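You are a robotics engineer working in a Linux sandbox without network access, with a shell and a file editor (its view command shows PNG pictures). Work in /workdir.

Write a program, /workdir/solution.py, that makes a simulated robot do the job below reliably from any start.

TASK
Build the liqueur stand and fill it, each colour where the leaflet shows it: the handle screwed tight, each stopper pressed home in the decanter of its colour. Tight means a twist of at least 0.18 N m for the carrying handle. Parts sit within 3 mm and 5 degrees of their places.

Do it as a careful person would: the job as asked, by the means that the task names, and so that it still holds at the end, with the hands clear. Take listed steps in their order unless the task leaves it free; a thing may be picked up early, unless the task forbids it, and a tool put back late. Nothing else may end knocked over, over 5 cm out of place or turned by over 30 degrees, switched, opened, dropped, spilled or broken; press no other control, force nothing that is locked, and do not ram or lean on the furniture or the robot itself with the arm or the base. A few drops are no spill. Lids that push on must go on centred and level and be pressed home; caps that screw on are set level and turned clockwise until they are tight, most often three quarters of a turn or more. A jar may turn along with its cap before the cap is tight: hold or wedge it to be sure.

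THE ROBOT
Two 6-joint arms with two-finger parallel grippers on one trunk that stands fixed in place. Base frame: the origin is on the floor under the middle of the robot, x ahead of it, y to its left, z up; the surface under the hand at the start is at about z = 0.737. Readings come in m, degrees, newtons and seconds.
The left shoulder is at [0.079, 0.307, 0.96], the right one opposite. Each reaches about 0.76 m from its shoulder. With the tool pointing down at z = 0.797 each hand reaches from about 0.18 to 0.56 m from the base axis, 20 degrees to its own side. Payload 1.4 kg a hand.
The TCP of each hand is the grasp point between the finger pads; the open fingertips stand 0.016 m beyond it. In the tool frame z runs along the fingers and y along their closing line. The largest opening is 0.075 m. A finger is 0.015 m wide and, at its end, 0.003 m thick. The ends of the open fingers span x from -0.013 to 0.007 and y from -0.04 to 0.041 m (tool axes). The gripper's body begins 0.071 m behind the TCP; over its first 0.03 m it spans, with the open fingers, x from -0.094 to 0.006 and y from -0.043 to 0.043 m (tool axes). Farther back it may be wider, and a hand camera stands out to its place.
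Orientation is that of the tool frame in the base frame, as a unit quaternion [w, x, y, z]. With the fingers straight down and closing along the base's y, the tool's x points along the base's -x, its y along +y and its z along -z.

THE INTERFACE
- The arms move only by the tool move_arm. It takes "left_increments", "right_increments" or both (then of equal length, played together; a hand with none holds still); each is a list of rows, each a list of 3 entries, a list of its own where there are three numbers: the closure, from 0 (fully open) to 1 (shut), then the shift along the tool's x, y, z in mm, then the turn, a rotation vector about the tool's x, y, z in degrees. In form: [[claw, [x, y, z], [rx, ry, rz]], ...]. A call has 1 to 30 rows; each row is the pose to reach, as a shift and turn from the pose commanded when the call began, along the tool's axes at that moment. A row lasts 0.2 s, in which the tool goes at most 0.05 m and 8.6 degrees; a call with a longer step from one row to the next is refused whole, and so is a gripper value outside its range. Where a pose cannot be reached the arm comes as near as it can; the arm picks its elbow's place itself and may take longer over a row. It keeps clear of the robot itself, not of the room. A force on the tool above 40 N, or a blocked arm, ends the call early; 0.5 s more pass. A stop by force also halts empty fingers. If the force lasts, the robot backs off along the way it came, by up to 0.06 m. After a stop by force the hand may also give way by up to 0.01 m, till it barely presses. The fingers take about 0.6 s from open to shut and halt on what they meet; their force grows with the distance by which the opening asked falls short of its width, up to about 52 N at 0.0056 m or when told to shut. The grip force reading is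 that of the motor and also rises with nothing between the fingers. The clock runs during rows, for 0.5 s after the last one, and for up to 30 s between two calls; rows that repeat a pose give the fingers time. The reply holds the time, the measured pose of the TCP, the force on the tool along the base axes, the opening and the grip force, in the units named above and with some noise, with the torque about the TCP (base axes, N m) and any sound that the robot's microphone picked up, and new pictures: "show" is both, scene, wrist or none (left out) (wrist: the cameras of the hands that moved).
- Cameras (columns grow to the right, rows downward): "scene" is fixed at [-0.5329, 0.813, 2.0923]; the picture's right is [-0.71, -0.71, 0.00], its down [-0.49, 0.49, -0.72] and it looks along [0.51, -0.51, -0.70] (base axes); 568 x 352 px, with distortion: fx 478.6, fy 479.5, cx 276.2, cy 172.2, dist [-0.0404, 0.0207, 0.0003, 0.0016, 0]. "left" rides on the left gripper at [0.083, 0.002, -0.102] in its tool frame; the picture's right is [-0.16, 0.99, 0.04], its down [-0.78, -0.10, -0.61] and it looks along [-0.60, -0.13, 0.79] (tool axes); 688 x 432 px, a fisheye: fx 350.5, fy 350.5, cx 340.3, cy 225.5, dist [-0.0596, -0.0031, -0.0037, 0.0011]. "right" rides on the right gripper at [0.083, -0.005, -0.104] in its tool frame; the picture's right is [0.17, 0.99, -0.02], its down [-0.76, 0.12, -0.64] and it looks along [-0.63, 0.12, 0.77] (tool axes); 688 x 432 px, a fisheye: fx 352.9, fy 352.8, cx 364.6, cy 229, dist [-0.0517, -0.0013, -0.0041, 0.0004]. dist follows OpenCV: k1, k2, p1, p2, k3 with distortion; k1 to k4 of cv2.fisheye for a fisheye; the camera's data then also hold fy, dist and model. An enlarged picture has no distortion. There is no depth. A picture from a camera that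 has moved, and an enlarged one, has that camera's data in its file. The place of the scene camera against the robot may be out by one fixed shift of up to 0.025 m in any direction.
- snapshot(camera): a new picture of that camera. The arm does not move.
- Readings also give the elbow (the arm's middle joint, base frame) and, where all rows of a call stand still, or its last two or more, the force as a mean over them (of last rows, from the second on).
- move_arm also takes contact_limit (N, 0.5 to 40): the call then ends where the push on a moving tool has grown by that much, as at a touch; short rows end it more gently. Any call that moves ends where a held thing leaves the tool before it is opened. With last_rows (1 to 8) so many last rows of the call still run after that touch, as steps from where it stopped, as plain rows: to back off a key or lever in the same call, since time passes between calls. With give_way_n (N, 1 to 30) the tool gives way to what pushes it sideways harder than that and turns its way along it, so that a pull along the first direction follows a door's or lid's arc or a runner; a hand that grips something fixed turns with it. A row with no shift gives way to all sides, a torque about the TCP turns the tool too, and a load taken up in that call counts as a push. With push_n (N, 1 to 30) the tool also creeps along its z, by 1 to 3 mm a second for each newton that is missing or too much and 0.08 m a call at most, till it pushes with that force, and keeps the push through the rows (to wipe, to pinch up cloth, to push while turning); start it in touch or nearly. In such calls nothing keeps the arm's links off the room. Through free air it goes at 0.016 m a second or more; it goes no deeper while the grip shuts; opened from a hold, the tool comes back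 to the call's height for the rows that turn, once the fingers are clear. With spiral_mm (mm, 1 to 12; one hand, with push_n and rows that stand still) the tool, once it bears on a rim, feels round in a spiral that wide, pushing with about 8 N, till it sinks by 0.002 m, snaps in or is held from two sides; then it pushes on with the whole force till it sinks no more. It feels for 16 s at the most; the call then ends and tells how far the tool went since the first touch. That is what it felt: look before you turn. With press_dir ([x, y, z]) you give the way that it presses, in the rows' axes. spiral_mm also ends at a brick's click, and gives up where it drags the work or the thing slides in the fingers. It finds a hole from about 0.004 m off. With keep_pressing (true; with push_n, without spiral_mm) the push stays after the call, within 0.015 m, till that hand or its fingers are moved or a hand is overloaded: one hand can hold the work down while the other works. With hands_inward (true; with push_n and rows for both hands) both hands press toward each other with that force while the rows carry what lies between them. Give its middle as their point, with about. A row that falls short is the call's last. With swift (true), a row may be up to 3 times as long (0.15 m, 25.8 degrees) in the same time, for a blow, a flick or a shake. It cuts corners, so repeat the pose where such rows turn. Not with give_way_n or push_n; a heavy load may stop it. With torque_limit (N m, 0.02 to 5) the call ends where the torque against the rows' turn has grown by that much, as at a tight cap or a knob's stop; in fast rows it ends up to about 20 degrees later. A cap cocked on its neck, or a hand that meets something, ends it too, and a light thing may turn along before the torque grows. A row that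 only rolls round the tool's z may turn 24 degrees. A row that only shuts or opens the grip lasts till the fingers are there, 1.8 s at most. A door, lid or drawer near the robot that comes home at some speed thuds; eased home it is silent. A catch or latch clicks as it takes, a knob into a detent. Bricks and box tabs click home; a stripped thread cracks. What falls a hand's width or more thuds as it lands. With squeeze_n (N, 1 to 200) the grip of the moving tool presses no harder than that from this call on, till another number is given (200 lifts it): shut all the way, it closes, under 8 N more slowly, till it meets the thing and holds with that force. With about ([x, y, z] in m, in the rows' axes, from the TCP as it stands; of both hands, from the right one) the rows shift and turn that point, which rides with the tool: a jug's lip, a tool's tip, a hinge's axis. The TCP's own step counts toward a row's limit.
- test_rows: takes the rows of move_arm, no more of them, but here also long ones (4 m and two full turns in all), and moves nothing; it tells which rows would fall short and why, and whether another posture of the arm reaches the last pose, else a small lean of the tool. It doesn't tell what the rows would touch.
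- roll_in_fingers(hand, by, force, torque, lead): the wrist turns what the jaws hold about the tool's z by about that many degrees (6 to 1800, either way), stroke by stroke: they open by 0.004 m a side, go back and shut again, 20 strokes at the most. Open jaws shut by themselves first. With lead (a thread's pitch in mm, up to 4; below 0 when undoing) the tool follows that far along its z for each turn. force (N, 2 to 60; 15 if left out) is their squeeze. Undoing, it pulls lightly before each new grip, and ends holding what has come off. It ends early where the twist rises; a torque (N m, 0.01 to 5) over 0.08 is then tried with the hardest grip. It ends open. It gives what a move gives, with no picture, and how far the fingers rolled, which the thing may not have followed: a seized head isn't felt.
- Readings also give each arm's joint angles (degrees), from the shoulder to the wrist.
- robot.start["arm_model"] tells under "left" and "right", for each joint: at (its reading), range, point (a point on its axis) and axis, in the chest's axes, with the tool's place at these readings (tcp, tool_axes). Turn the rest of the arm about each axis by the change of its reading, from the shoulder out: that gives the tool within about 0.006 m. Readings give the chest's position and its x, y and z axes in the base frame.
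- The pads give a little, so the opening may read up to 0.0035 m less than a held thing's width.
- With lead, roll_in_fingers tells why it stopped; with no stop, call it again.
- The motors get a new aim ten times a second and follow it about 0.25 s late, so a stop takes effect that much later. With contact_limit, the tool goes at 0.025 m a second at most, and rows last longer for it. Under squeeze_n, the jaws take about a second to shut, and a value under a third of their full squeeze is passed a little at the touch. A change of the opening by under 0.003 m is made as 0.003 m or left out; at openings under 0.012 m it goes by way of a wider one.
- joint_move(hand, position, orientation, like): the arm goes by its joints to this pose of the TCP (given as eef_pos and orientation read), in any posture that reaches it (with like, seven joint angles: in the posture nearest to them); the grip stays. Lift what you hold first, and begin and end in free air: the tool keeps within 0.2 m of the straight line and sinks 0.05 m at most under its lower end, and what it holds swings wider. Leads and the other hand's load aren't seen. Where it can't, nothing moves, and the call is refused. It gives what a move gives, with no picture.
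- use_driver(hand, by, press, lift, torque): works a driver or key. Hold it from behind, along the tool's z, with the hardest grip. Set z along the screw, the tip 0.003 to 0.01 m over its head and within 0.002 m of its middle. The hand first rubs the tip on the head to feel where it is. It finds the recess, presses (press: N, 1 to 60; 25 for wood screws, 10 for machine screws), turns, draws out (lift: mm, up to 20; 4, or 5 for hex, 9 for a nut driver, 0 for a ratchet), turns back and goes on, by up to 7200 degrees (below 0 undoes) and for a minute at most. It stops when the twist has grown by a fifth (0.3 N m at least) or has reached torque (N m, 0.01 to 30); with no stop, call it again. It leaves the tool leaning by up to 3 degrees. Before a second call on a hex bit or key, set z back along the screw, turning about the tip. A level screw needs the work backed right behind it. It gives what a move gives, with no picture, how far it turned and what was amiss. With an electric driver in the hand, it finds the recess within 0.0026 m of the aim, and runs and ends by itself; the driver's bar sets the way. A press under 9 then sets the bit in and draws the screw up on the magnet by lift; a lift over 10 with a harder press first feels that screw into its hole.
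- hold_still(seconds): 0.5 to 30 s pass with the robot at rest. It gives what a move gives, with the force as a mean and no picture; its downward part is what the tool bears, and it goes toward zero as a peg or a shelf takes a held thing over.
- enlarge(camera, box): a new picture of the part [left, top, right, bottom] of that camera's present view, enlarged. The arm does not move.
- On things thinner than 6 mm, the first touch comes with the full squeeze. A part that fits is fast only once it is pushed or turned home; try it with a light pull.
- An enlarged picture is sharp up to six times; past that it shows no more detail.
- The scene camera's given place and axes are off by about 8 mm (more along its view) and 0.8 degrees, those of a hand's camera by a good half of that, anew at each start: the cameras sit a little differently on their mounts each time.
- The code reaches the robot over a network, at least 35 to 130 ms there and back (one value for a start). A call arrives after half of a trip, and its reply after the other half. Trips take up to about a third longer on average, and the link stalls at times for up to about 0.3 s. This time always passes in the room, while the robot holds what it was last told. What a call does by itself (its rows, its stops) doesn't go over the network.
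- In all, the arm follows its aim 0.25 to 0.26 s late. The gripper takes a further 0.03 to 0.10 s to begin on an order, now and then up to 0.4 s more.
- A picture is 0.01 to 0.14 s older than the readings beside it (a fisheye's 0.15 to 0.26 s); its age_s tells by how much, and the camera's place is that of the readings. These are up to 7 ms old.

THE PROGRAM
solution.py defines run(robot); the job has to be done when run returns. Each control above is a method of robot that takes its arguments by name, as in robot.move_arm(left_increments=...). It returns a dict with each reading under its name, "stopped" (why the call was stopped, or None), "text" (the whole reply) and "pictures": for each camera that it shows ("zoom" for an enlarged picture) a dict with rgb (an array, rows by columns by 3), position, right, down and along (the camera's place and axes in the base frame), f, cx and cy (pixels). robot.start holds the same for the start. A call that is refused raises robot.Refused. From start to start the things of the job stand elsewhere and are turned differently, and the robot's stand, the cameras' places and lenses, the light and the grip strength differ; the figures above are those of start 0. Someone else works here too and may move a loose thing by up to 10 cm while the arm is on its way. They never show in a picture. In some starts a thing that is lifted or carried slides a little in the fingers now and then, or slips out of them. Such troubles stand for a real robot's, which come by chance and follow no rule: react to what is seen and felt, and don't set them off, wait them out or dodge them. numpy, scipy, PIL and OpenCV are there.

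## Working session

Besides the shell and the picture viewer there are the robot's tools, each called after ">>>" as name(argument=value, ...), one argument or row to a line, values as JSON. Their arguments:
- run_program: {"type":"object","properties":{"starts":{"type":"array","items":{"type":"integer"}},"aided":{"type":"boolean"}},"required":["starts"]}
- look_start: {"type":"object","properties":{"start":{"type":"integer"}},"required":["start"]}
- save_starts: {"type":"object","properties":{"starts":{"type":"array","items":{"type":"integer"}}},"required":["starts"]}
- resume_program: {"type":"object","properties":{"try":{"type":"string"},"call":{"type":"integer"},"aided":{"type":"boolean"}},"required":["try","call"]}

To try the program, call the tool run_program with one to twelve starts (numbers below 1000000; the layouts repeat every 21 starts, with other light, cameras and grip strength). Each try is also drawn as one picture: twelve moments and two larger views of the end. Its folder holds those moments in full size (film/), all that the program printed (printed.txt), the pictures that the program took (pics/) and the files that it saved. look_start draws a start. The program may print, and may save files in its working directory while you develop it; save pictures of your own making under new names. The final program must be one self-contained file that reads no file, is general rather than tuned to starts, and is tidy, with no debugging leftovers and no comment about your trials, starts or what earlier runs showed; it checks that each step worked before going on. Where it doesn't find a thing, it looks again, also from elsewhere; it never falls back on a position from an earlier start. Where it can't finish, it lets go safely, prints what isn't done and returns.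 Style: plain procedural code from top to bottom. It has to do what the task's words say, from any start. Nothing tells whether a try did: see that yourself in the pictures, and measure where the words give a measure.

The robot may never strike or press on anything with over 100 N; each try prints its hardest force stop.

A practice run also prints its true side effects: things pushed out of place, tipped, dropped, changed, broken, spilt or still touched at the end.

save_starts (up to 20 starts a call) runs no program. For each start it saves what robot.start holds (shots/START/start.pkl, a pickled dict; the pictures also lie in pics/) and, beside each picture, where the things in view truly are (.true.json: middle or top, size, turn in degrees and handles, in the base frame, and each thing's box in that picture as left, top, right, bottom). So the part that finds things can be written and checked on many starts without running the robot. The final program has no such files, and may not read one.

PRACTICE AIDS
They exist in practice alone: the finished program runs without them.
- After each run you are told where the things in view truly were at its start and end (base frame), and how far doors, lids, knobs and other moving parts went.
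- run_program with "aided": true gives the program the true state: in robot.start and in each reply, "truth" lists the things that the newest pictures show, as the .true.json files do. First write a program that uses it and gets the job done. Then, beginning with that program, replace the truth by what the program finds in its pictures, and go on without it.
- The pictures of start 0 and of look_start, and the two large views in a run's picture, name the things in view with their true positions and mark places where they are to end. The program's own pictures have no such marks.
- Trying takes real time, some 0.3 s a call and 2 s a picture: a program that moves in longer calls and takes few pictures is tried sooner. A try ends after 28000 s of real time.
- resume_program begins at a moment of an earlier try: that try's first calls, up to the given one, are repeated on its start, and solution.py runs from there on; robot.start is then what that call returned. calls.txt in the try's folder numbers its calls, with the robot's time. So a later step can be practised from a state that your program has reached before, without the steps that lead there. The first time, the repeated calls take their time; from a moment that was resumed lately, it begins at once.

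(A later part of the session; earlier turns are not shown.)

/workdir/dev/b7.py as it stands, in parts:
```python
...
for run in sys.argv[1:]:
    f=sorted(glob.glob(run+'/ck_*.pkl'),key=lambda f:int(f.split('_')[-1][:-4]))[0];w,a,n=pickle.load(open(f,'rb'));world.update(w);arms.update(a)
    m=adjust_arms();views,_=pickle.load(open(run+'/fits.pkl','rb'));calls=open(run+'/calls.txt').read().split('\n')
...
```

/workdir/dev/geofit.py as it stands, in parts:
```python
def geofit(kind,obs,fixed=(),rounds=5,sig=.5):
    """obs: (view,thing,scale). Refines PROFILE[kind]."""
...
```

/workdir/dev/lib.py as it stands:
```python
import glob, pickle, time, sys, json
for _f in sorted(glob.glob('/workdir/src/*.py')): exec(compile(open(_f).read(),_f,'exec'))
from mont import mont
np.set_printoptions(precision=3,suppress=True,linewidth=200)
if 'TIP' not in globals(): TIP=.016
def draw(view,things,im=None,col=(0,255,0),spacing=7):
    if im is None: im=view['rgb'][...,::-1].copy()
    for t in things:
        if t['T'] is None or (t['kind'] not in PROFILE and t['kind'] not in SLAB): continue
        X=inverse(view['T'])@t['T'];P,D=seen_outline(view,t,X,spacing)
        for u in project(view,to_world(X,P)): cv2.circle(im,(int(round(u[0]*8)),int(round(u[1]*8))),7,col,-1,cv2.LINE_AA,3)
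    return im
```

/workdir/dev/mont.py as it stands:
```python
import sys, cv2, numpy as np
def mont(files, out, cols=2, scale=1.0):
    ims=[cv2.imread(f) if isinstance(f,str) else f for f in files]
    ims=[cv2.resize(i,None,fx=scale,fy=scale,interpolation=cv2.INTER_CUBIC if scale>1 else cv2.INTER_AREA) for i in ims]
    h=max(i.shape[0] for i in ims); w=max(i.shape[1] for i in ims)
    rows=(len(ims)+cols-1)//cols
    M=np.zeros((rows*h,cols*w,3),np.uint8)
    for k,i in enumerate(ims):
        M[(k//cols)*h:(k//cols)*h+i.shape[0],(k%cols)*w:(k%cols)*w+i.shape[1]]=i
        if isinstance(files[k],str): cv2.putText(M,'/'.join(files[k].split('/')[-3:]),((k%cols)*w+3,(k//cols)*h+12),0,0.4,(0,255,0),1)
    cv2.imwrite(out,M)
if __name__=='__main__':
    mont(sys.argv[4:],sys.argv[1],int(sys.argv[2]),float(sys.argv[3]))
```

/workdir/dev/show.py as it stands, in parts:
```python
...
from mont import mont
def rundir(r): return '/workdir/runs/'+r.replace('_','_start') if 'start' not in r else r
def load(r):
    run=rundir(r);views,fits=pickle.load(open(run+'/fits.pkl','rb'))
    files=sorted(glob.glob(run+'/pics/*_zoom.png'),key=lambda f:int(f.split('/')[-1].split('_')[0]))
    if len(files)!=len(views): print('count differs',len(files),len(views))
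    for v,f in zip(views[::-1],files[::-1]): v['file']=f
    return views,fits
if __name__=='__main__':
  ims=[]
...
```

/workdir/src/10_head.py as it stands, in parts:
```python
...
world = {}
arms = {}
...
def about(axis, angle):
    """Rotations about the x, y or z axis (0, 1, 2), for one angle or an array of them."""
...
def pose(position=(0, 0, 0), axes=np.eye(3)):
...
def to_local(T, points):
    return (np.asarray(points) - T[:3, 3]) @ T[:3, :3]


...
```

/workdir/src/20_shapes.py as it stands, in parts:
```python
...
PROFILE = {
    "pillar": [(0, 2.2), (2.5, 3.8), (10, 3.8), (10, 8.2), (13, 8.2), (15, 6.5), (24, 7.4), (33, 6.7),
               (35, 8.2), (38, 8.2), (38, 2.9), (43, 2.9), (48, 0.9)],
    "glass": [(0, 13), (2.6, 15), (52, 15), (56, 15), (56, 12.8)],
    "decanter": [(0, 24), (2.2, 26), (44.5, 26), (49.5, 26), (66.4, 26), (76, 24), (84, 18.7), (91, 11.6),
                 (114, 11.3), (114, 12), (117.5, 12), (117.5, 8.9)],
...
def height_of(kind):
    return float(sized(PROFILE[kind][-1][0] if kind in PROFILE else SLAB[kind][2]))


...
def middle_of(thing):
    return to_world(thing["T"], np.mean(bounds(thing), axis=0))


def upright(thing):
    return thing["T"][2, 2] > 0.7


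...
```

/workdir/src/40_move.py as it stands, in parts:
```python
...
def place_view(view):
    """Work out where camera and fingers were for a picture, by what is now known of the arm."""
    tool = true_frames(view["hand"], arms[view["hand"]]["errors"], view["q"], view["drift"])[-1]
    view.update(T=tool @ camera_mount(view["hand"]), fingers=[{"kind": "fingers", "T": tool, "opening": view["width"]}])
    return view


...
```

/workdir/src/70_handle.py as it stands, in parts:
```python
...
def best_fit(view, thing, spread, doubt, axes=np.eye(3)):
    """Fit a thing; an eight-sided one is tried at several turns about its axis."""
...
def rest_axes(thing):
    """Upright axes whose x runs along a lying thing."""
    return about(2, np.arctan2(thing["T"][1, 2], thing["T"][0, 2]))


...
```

View /workdir/v/g_pillar.png

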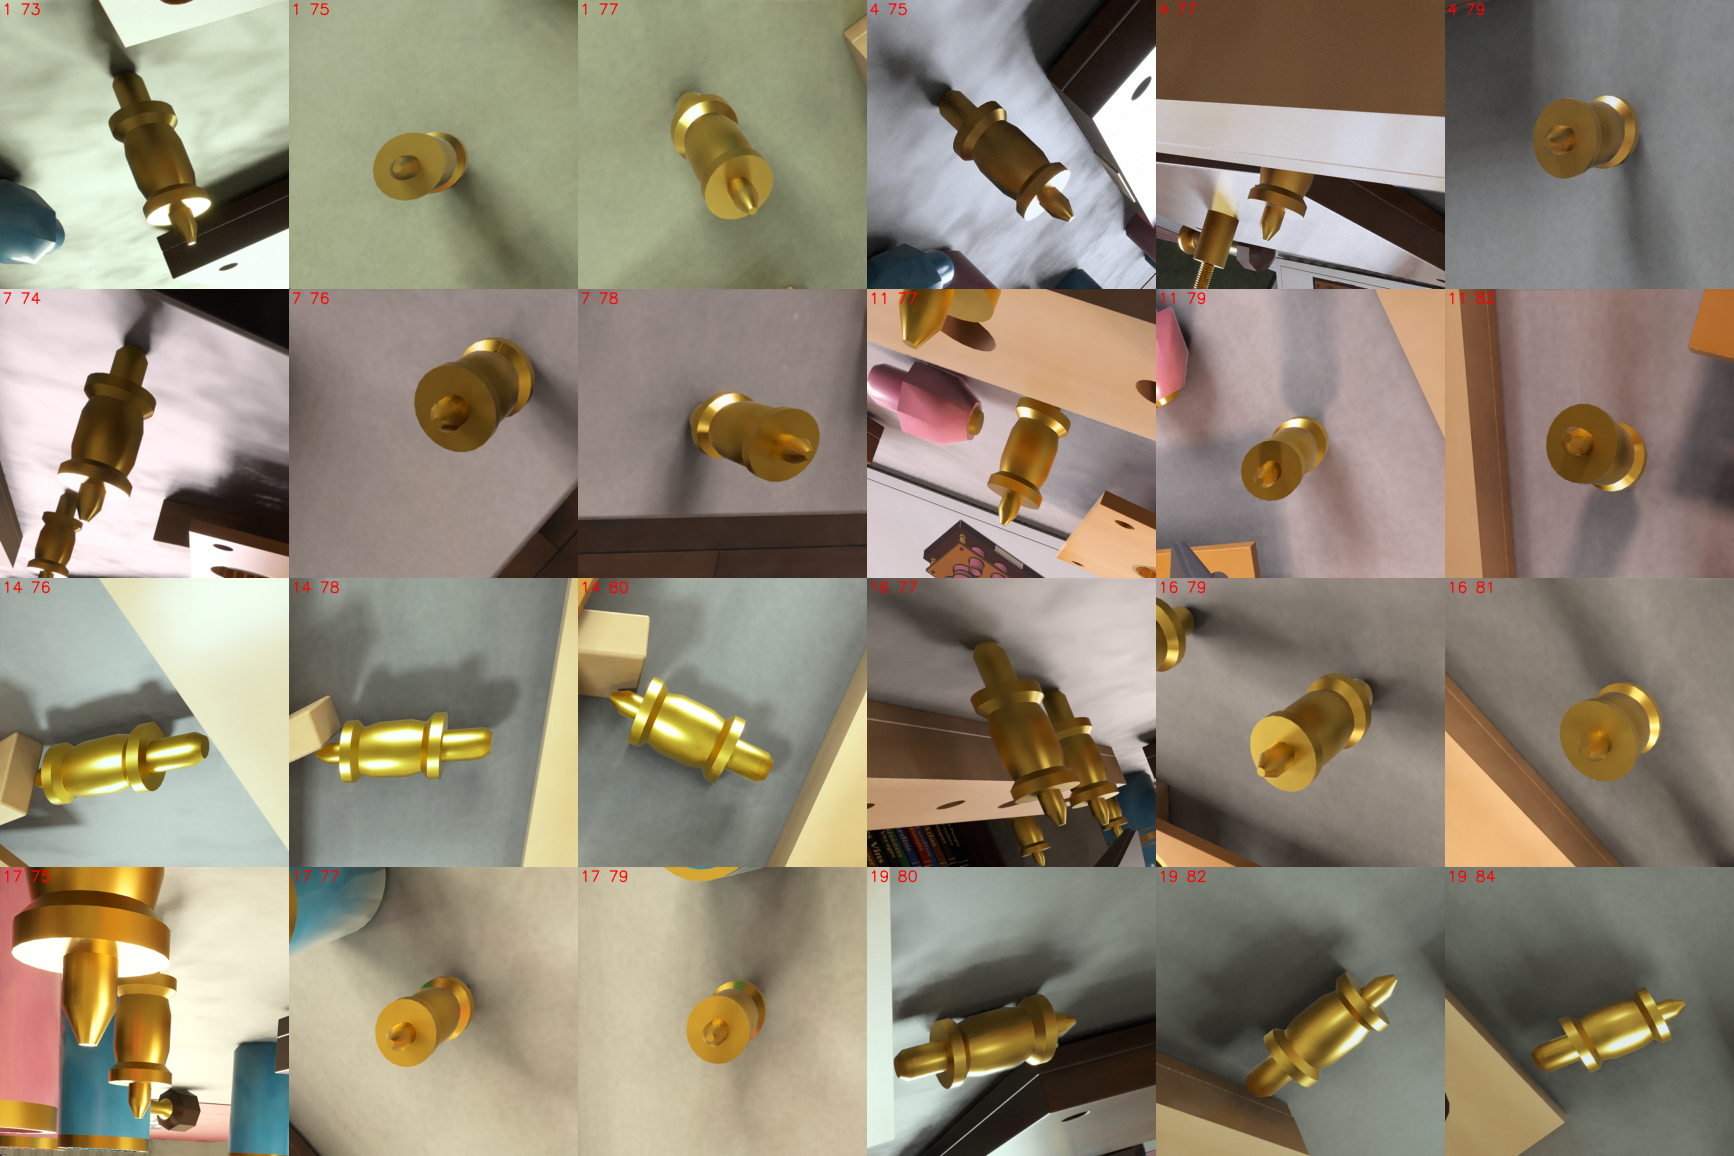

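```bash
cd /workdir/dev && cat > c2.py <<'E'
from lib import *
from show import load
def loadrun(r,ck=None):
    run='/workdir/runs/'+r.replace('_','_start')
    f=sorted(glob.glob(run+'/ck_*.pkl'),key=lambda f:int(f.split('_')[-1][:-4]))[0] if ck is None else f'{run}/ck_{ck}.pkl'
    w,a,n=pickle.load(open(f,'rb'));world.clear();world.update(w);arms.update(a)
    views,fits=load(r)
    for v in views: v['cache']={};place_view(v)
    return views
def img(v):
    v['rgb']=cv2.imread(v['file'])[...,::-1].copy();return v
if __name__=='__main__':
    V=loadrun('008_14');v=img([v for v in V if v['n']==78][0])
    im=cv2.resize(v['rgb'][240:560,20:540,::-1],None,fx=3,fy=3,interpolation=cv2.INTER_CUBIC)
    for x in range(0,im.shape[1],100): cv2.putText(im,str(x),(x,15),0,.5,(0,0,255));cv2.line(im,(x,15),(x,30),(0,0,255))
    cv2.imwrite('/workdir/v/a.png',im)
    print(world['scale'],v['f'],to_local(v['T'],middle_of(v['target'])))
E
python3 c2.py
```

```text
1.0560512135227735 1316.2 [ 0.065 -0.079  0.166]
```

View /workdir/v/a.png

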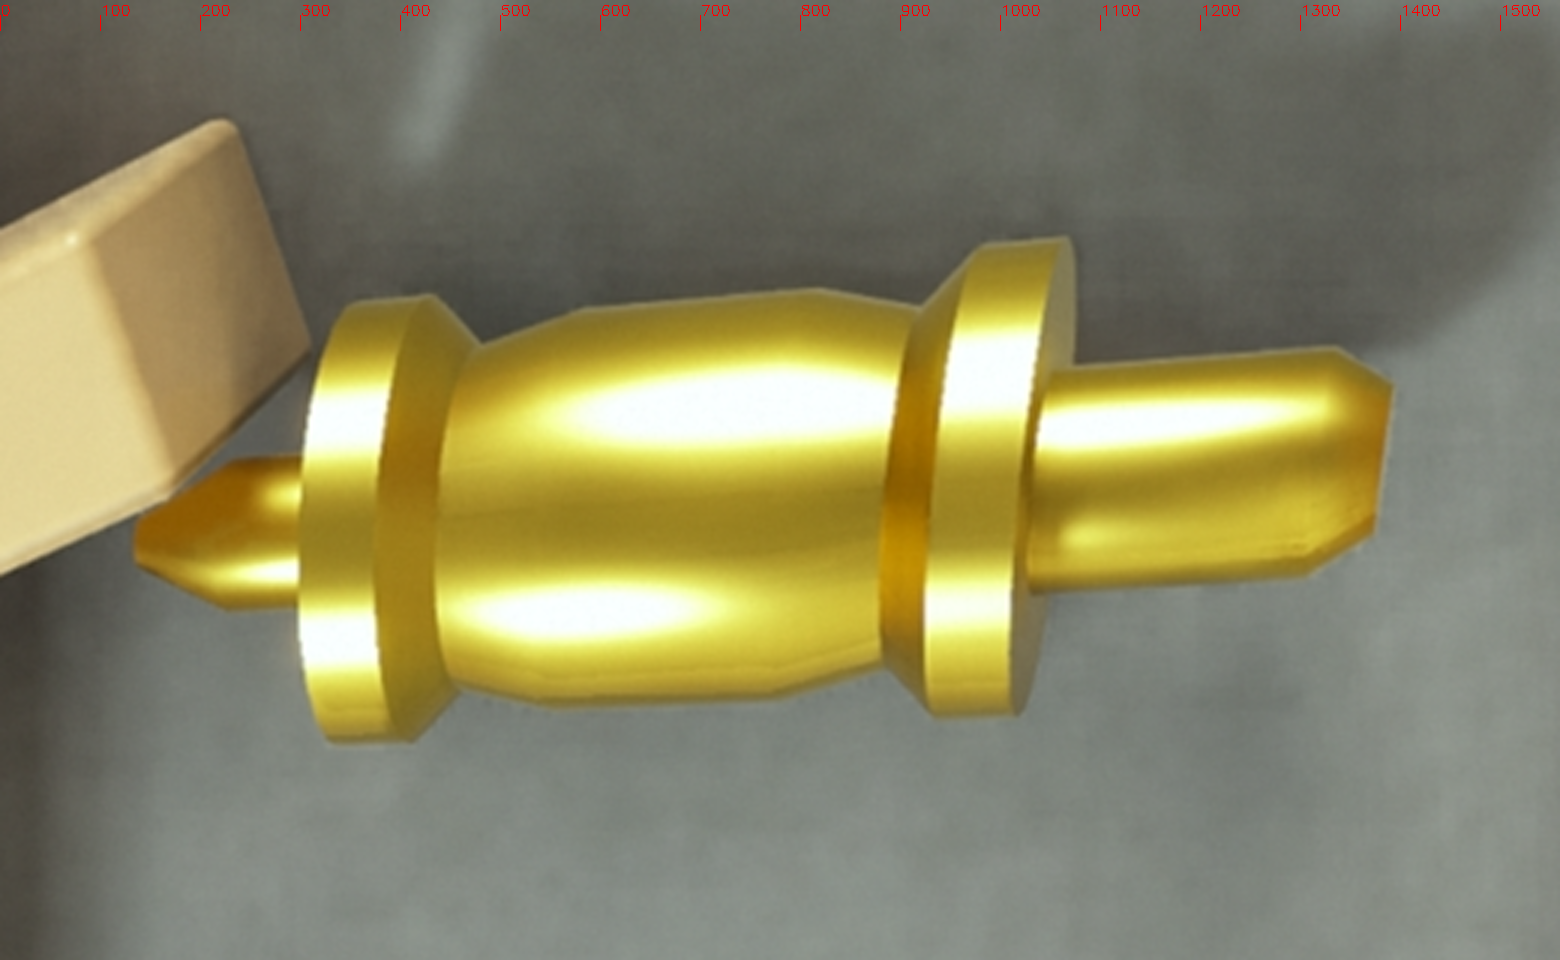

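View /workdir/v/g_stopper.png

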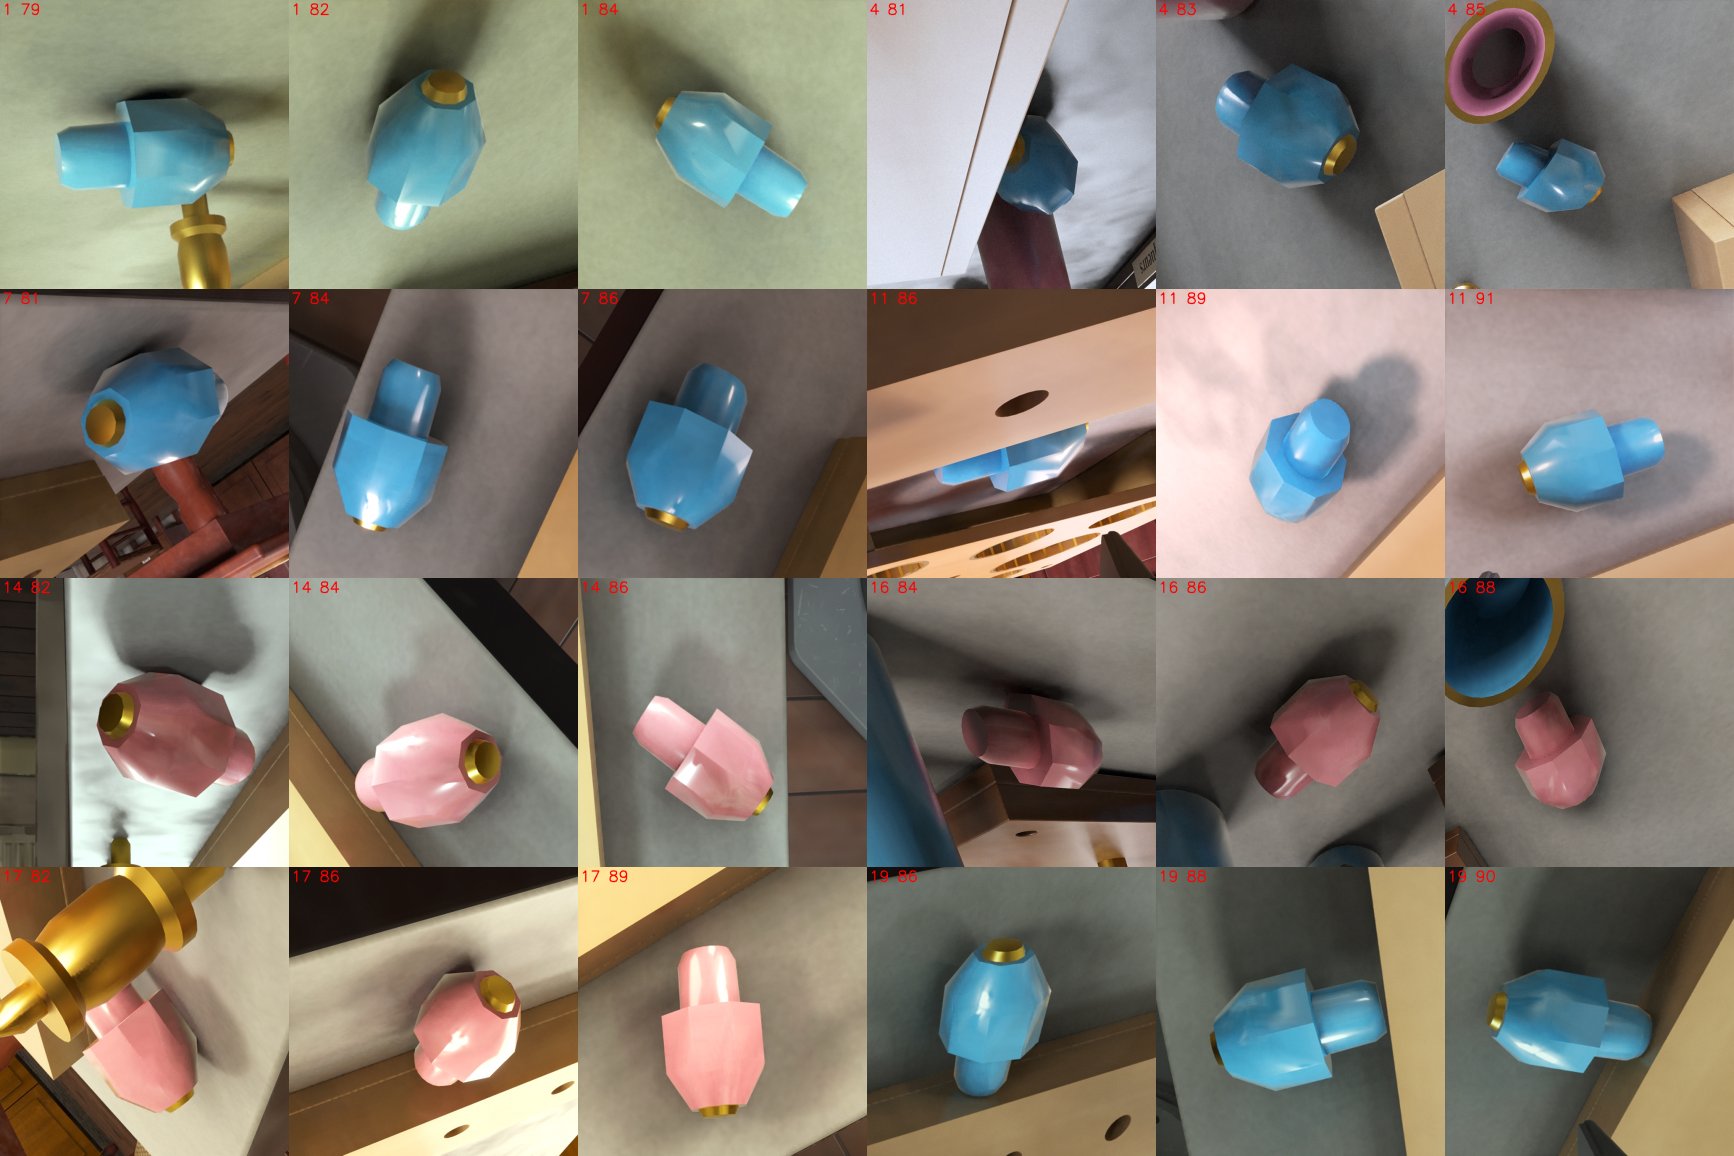

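View /workdir/v/g_handle.png

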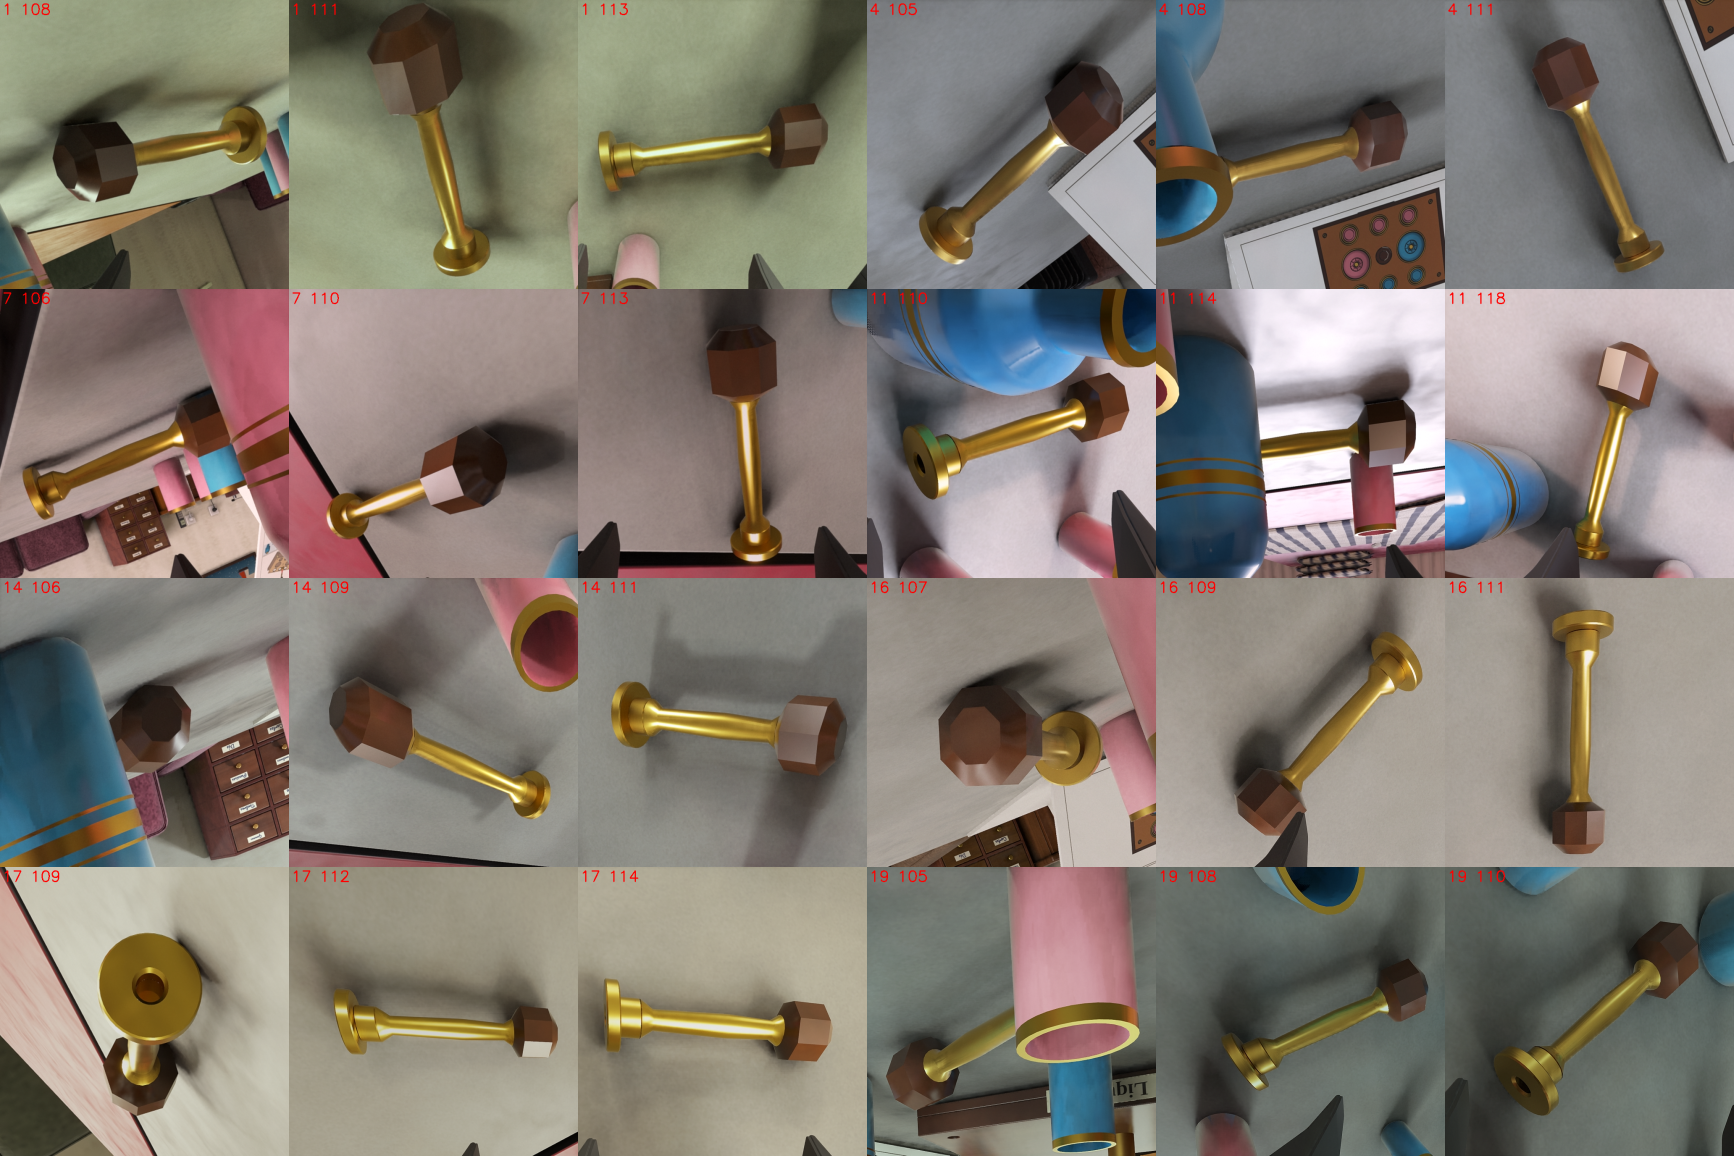

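```bash
cd /workdir/dev && cat > c3.py <<'E'
from c2 import *
import lib
exec(open('geofit.py').read())
PROFILE['pillar']=[(0,2.3),(2,3.8),(11,3.8),(11,8),(14,8),(16,6),(20,7),(30,7),(34,6),(36,8),(39,8),(39,2.8),(44,2.8),(48,0.8)]
obs={k:[] for k in('pillar','stopper','glass','decanter','handle')}
for s in (1,4,7,11,14,16,17,19):
    V=loadrun(f'008_{s}');world['things']=[]
    for v in V:
        if 'target' in v and v['target']['kind'] in obs:
            th=dict(v['target']);img(v);best=None
            for flip in ([0] if upright(th) or th['kind']!='pillar' else [0,1]):
                t=dict(th)
                if flip: t['T']=th['T']@pose((0,0,height_of('pillar')),about(0,np.pi))
                f=best_fit(v,t,((.3,.3,15) if upright(t) else (15,.4,10))+(8,8,2),.012,rest_axes(t))
                if f and (not best or f['match']>best['match']): best=f
            v['cache']={}
            if best:
                th['T']=best['T'];print(s,v['n'],th['kind'],round(best['match'],2),(middle_of(th)-[0,0,world['table']])*1000,np.degrees(th['T'][2,2]).round(1))
                if best['match']>.55: obs[th['kind']].append((v,th,world['scale']))
for k,o in obs.items():
    n=len(PROFILE[k])
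    geofit(k,o,fixed=[(0,0),(n-1,0)])
E
python3 c3.py > /tmp/o.txt; grep -E "^(1|4|7|14|19) .*(pillar|stopper|handle)" /tmp/o.txt; grep -E "^(1|7) .*(glass|decanter)" /tmp/o.txt; tail -n 5 /tmp/o.txt
```

```text
1 73 pillar 0.17 [430.511 207.239  22.676] 57.3
1 75 pillar 0.17 [430.588 215.622  24.424] 57.3
1 77 pillar 0.29 [430.121 215.538  25.111] 57.3
1 79 stopper 0.82 [382.985 167.028  12.538] -0.3
1 82 stopper 0.74 [383.452 168.784  13.326] -0.2
1 84 stopper 0.79 [382.941 165.94   12.815] -0.1
1 108 handle 0.73 [ 466.079 -197.375   16.682] -0.1
1 111 handle 0.62 [ 464.958 -198.754   15.711] 0.2
1 113 handle 0.71 [ 465.287 -198.267   14.859] 0.2
4 75 pillar 0.24 [484.56  103.686  20.745] 57.3
4 77 pillar 0.33 [484.731 108.418  23.305] 57.3
4 79 pillar 0.2 [486.093 106.987  22.277] 57.3
4 81 stopper 0.47 [432.691  74.156  12.509] -0.0
4 83 stopper 0.78 [432.2    75.005  12.231] 0.0
4 85 stopper 0.78 [432.271  74.925  12.9  ] -0.0
4 105 handle 0.7 [ 757.907 -257.409   15.646] 0.1
4 108 handle 0.53 [ 758.107 -254.667   15.473] -0.0
4 111 handle 0.74 [ 757.993 -257.242   14.999] -0.0
7 74 pillar 0.22 [421.075 338.874  21.74 ] 57.3
7 76 pillar 0.18 [421.266 346.827  24.145] 57.3
7 78 pillar 0.29 [420.256 346.767  24.157] 57.3
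7 81 stopper 0.33 [293.434 290.236   9.427] -0.9
7 84 stopper 0.4 [287.635 276.639  12.699] 0.4
7 86 stopper 0.31 [290.312 280.076   6.635] 0.1
7 106 handle 0.64 [ 574.73  -542.975   15.879] -0.1
7 110 handle 0.73 [ 574.686 -542.685   15.551] 0.2
7 113 handle 0.66 [ 572.182 -541.994   19.494] -0.1
14 76 pillar 0.09 [512.477 158.636   2.642] -0.3
14 78 pillar 0.15 [525.319 171.277   7.448] -0.1
14 80 pillar 0.07 [525.975 160.91    6.748] -0.0
14 82 stopper 0.82 [408.545 191.905  13.574] -0.1
14 84 stopper 0.88 [408.589 193.316  13.31 ] -0.1
14 86 stopper 0.83 [408.389 192.829  13.66 ] 0.3
14 106 handle 0.14 [ 617.947 -585.022   19.885] 0.4
14 109 handle 0.33 [ 626.867 -584.26    17.023] 0.6
14 111 handle 0.34 [ 627.961 -581.352   17.327] 0.3
19 80 pillar 0.1 [399.497  55.273  10.687] 0.3
19 82 pillar 0.1 [403.072  41.518   7.181] 0.0
19 84 pillar 0.11 [409.366  65.289   6.629] 0.1
19 86 stopper 0.82 [284.414 191.131  13.523] 0.0
19 88 stopper 0.81 [284.161 190.996  13.766] 0.1
19 90 stopper 0.8 [284.796 191.682  13.399] -0.0
19 105 handle 0.45 [ 563.094 -318.508   16.075] -0.2
19 108 handle 0.73 [ 564.151 -316.733   15.931] -0.0
19 110 handle 0.67 [ 564.132 -316.721   16.36 ] -0.0
1 87 glass 0.76 [ 485.954 -108.553   29.129] 57.3
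1 91 glass 0.69 [ 484.598 -107.919   27.473] 57.3
1 94 glass 0.86 [ 484.34  -109.276   27.378] 57.3
1 97 decanter 0.38 [ 524.796 -408.188   60.425] 57.3
1 101 decanter 0.51 [ 526.327 -409.315   58.278] 57.3
1 104 decanter 0.34 [ 527.766 -411.17    58.576] 57.3
7 89 glass 0.63 [ 507.116 -355.393   26.685] 57.3
7 93 glass 0.74 [ 506.41  -353.663   27.871] 57.3
7 96 glass 0.87 [ 507.022 -354.924   28.214] 57.3
7 98 decanter 0.44 [ 430.724 -568.213   60.   ] 57.3
7 100 decanter 0.46 [ 434.601 -569.879   58.574] 57.3
7 103 decanter 0.45 [ 434.825 -567.685   58.234] 57.3
pillar [] [(0.0, 2.3), (2.0, 3.8), (11.0, 3.8), (11.0, 8.0), (14.0, 8.0), (16.0, 6.0), (20.0, 7.0), (30.0, 7.0), (34.0, 6.0), (36.0, 8.0), (39.0, 8.0), (39.0, 2.8), (44.0, 2.8), (48.0, 0.8)]
stopper [0.82 0.72 0.79 0.77 0.78 0.85 0.73 0.82 0.86 0.84 0.71 0.73 0.75 0.84 0.82 0.82] [(0.0, 5.55), (2.98, 6.93), (14.98, 7.29), (14.98, 12.52), (28.97, 12.52), (37.99, 7.01), (37.99, 4.89), (40.0, 3.9)]
glass [0.78 0.86 0.86 0.82 0.89 0.63 0.75 0.87 0.84 0.91 0.88 0.82 0.9  0.93 0.83 0.8  0.28 0.82 0.89 0.87 0.93 0.86] [(-0.0, 12.55), (2.92, 14.97), (51.98, 14.97), (56.0, 14.97), (56.0, 12.74)]
decanter [0.7  0.57 0.64 0.64] [(-0.0, 24.08), (2.56, 26.08), (44.75, 26.08), (48.0, 26.08), (67.5, 26.08), (76.32, 23.78), (84.12, 19.08), (91.32, 11.66), (113.79, 11.11), (113.79, 12.0), (117.5, 12.0), (117.5, 8.93)]
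handle [0.78 0.68 0.73 0.74 0.76 0.67 0.73 0.71 0.86 0.85 0.67 0.81 0.83 0.81 0.83 0.83 0.75 0.76] [(-0.0, 15.96), (4.85, 15.96), (5.65, 15.47), (5.65, 8.92), (15.57, 8.92), (21.62, 4.91), (59.31, 5.89), (84.9, 4.91), (89.88, 7.94), (94.94, 16.03), (113.01, 16.03), (119.0, 8.99)]
```

```bash
cd /workdir/dev && cat > c4.py <<'E'
from c2 import *
PROFILE['pillar']=[(0,2.3),(2,3.8),(11,3.8),(11,8),(14,8),(16,6),(20,7),(30,7),(34,6),(36,8),(39,8),(39,2.8),(44,2.8),(48,0.8)]
ims=[]
for s,ns in ((1,(73,75,77,97,101,104)),(7,(74,84)),(14,(78,80,109,111))):
    V=loadrun(f'008_{s}');world['things']=[]
    for v in V:
        if v['n'] in ns:
            t=dict(v['target']);img(v);im=draw(v,[t],col=(0,0,255))
            f=best_fit(v,t,((.3,.3,15) if upright(t) else (15,.4,10))+(8,8,2),.012,rest_axes(t));t['T']=f['T']
            ims.append(draw(v,[t],im))
mont(ims,'/workdir/v/a.png',4,.65)
E
python3 c4.py; grep -h pillar -A12 ../shots/1/pics/000_scene.true.json | head -30; python3 -c "
import json
for t in json.load(open('/workdir/shots/1/pics/000_scene.true.json'))['things']: print(t['name'],t['size'],t['foot_top_z'])"
```

```text
{"time_s": 0.0, "things": [{"name": "liqueur stand base", "centre": [0.58, 0.045, 0.775], "size": [0.251, 0.179, 0.069], "yaw": -156.0, "tilt": 0, "foot_top_z": [0.74, 0.809], "box": [272, 111, 362, 190]}, {"name": "brass pillar", "centre": [0.291, 0.52, 0.765], "size": [0.016, 0.016, 0.049], "yaw": -98.0, "tilt": 0, "foot_top_z": [0.74, 0.79], "box": [162, 91, 170, 102]}, {"name": "brass pillar", "centre": [0.435, 0.209, 0.765], "size": [0.016, 0.016, 0.049], "yaw": 135.0, "tilt": 0, "foot_top_z": [0.74, 0.79], "box": [247, 129, 253, 140]}, {"name": "brass pillar", "centre": [0.361, 0.528, 0.765], "size": [0.016, 0.016, 0.049], "yaw": -132.0, "tilt":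 0, "foot_top_z": [0.74, 0.79], "box": [181, 82, 187, 93]}, {"name": "brass pillar", "centre": [0.297, 0.376, 0.765], "size": [0.016, 0.016, 0.049], "yaw": 109.0, "tilt": 0, "foot_top_z": [0.74, 0.79], "box": [183, 115, 190, 127]}, {"name": "gallery plate", "centre": [0.501, 0.4, 0.766], "size": [0.237, 0.167, 0.005], "yaw": 98.0, "tilt": 0, "foot_top_z": [0.764, 0.769], "box": [203, 65, 278, 123]}, {"name": "opaline glass", "centre": [0.74, -0.205, 0.769], "size": [0.031, 0.031, 0.058], "yaw": 62.0, "tilt": 0, "foot_top_z": [0.74, 0.798], "box": [407, 165, 424, 185]}, {"name": "opaline glass", "centre": [0.358, -0.072, 0.769], "size": [0.031, 0.031, 0.058], "yaw": -96.0, "tilt": 0, "foot_top_z": [0.74, 0.798], "box": [274, 197, 285, 211]}, {"name": "opaline glass", "centre": [0.616, -0.157, 0.769], "size": [0.031, 0.031, 0.058], "yaw": 21.0, "tilt": 0, "foot_top_z": [0.74, 0.798], "box": [365, 174, 379, 193]}, {"name": "opaline glass", "centre": [0.347, 0.002, 0.769], "size": [0.031, 0.031, 0.058], "yaw": 127.0, "tilt": 0, "foot_top_z": [0.74, 0.798], "box": [255, 181, 267, 201]}, {"name": "opaline glass", "centre": [0.486, -0.115, 0.769], "size": [0.031, 0.031, 0.058], "yaw": 144.0, "tilt": 0, "foot_top_z": [0.74, 0.798], "box": [321, 186, 334, 205]}, {"name": "opaline glass", "centre": [0.668, -0.181, 0.769], "size": [0.031, 0.031, 0.058], "yaw": -76.0, "tilt": 0, "foot_top_z": [0.74, 0.798], "box": [384, 171, 399, 191]}, {"name": "opaline decanter", "centre": [0.424, -0.324, 0.801], "size": [0.054, 0.054, 0.122], "yaw": 152.0, "tilt": 0, "foot_top_z": [0.74, 0.862]}, {"name": "opaline decanter", "centre": [0.525, -0.416, 0.801], "size": [0.054, 0.054, 0.122], "yaw": 17.0, "tilt": 0, "foot_top_z": [0.74, 0.862]}, {"name": "carrying handle", "centre": [0.466, -0.204, 0.757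], "size": [0.033, 0.033, 0.123], "yaw": -156.0, "tilt": 90, "foot_top_z": [0.74, 0.773], "box": [343, 205, 357, 217]}, {"name": "stopper", "centre": [0.388, 0.16, 0.753], "size": [0.026, 0.026, 0.039], "yaw": -70.0, "tilt": 90, "foot_top_z": [0.74, 0.766], "box": [239, 147, 252, 158]}]}
liqueur stand base [0.251, 0.179, 0.069] [0.74, 0.809]
brass pillar [0.016, 0.016, 0.049] [0.74, 0.79]
brass pillar [0.016, 0.016, 0.049] [0.74, 0.79]
brass pillar [0.016, 0.016, 0.049] [0.74, 0.79]
brass pillar [0.016, 0.016, 0.049] [0.74, 0.79]
gallery plate [0.237, 0.167, 0.005] [0.764, 0.769]
opaline glass [0.031, 0.031, 0.058] [0.74, 0.798]
opaline glass [0.031, 0.031, 0.058] [0.74, 0.798]
opaline glass [0.031, 0.031, 0.058] [0.74, 0.798]
opaline glass [0.031, 0.031, 0.058] [0.74, 0.798]
opaline glass [0.031, 0.031, 0.058] [0.74, 0.798]
opaline glass [0.031, 0.031, 0.058] [0.74, 0.798]
opaline decanter [0.054, 0.054, 0.122] [0.74, 0.862]
opaline decanter [0.054, 0.054, 0.122] [0.74, 0.862]
carrying handle [0.033, 0.033, 0.123] [0.74, 0.773]
stopper [0.026, 0.026, 0.039] [0.74, 0.766]
```

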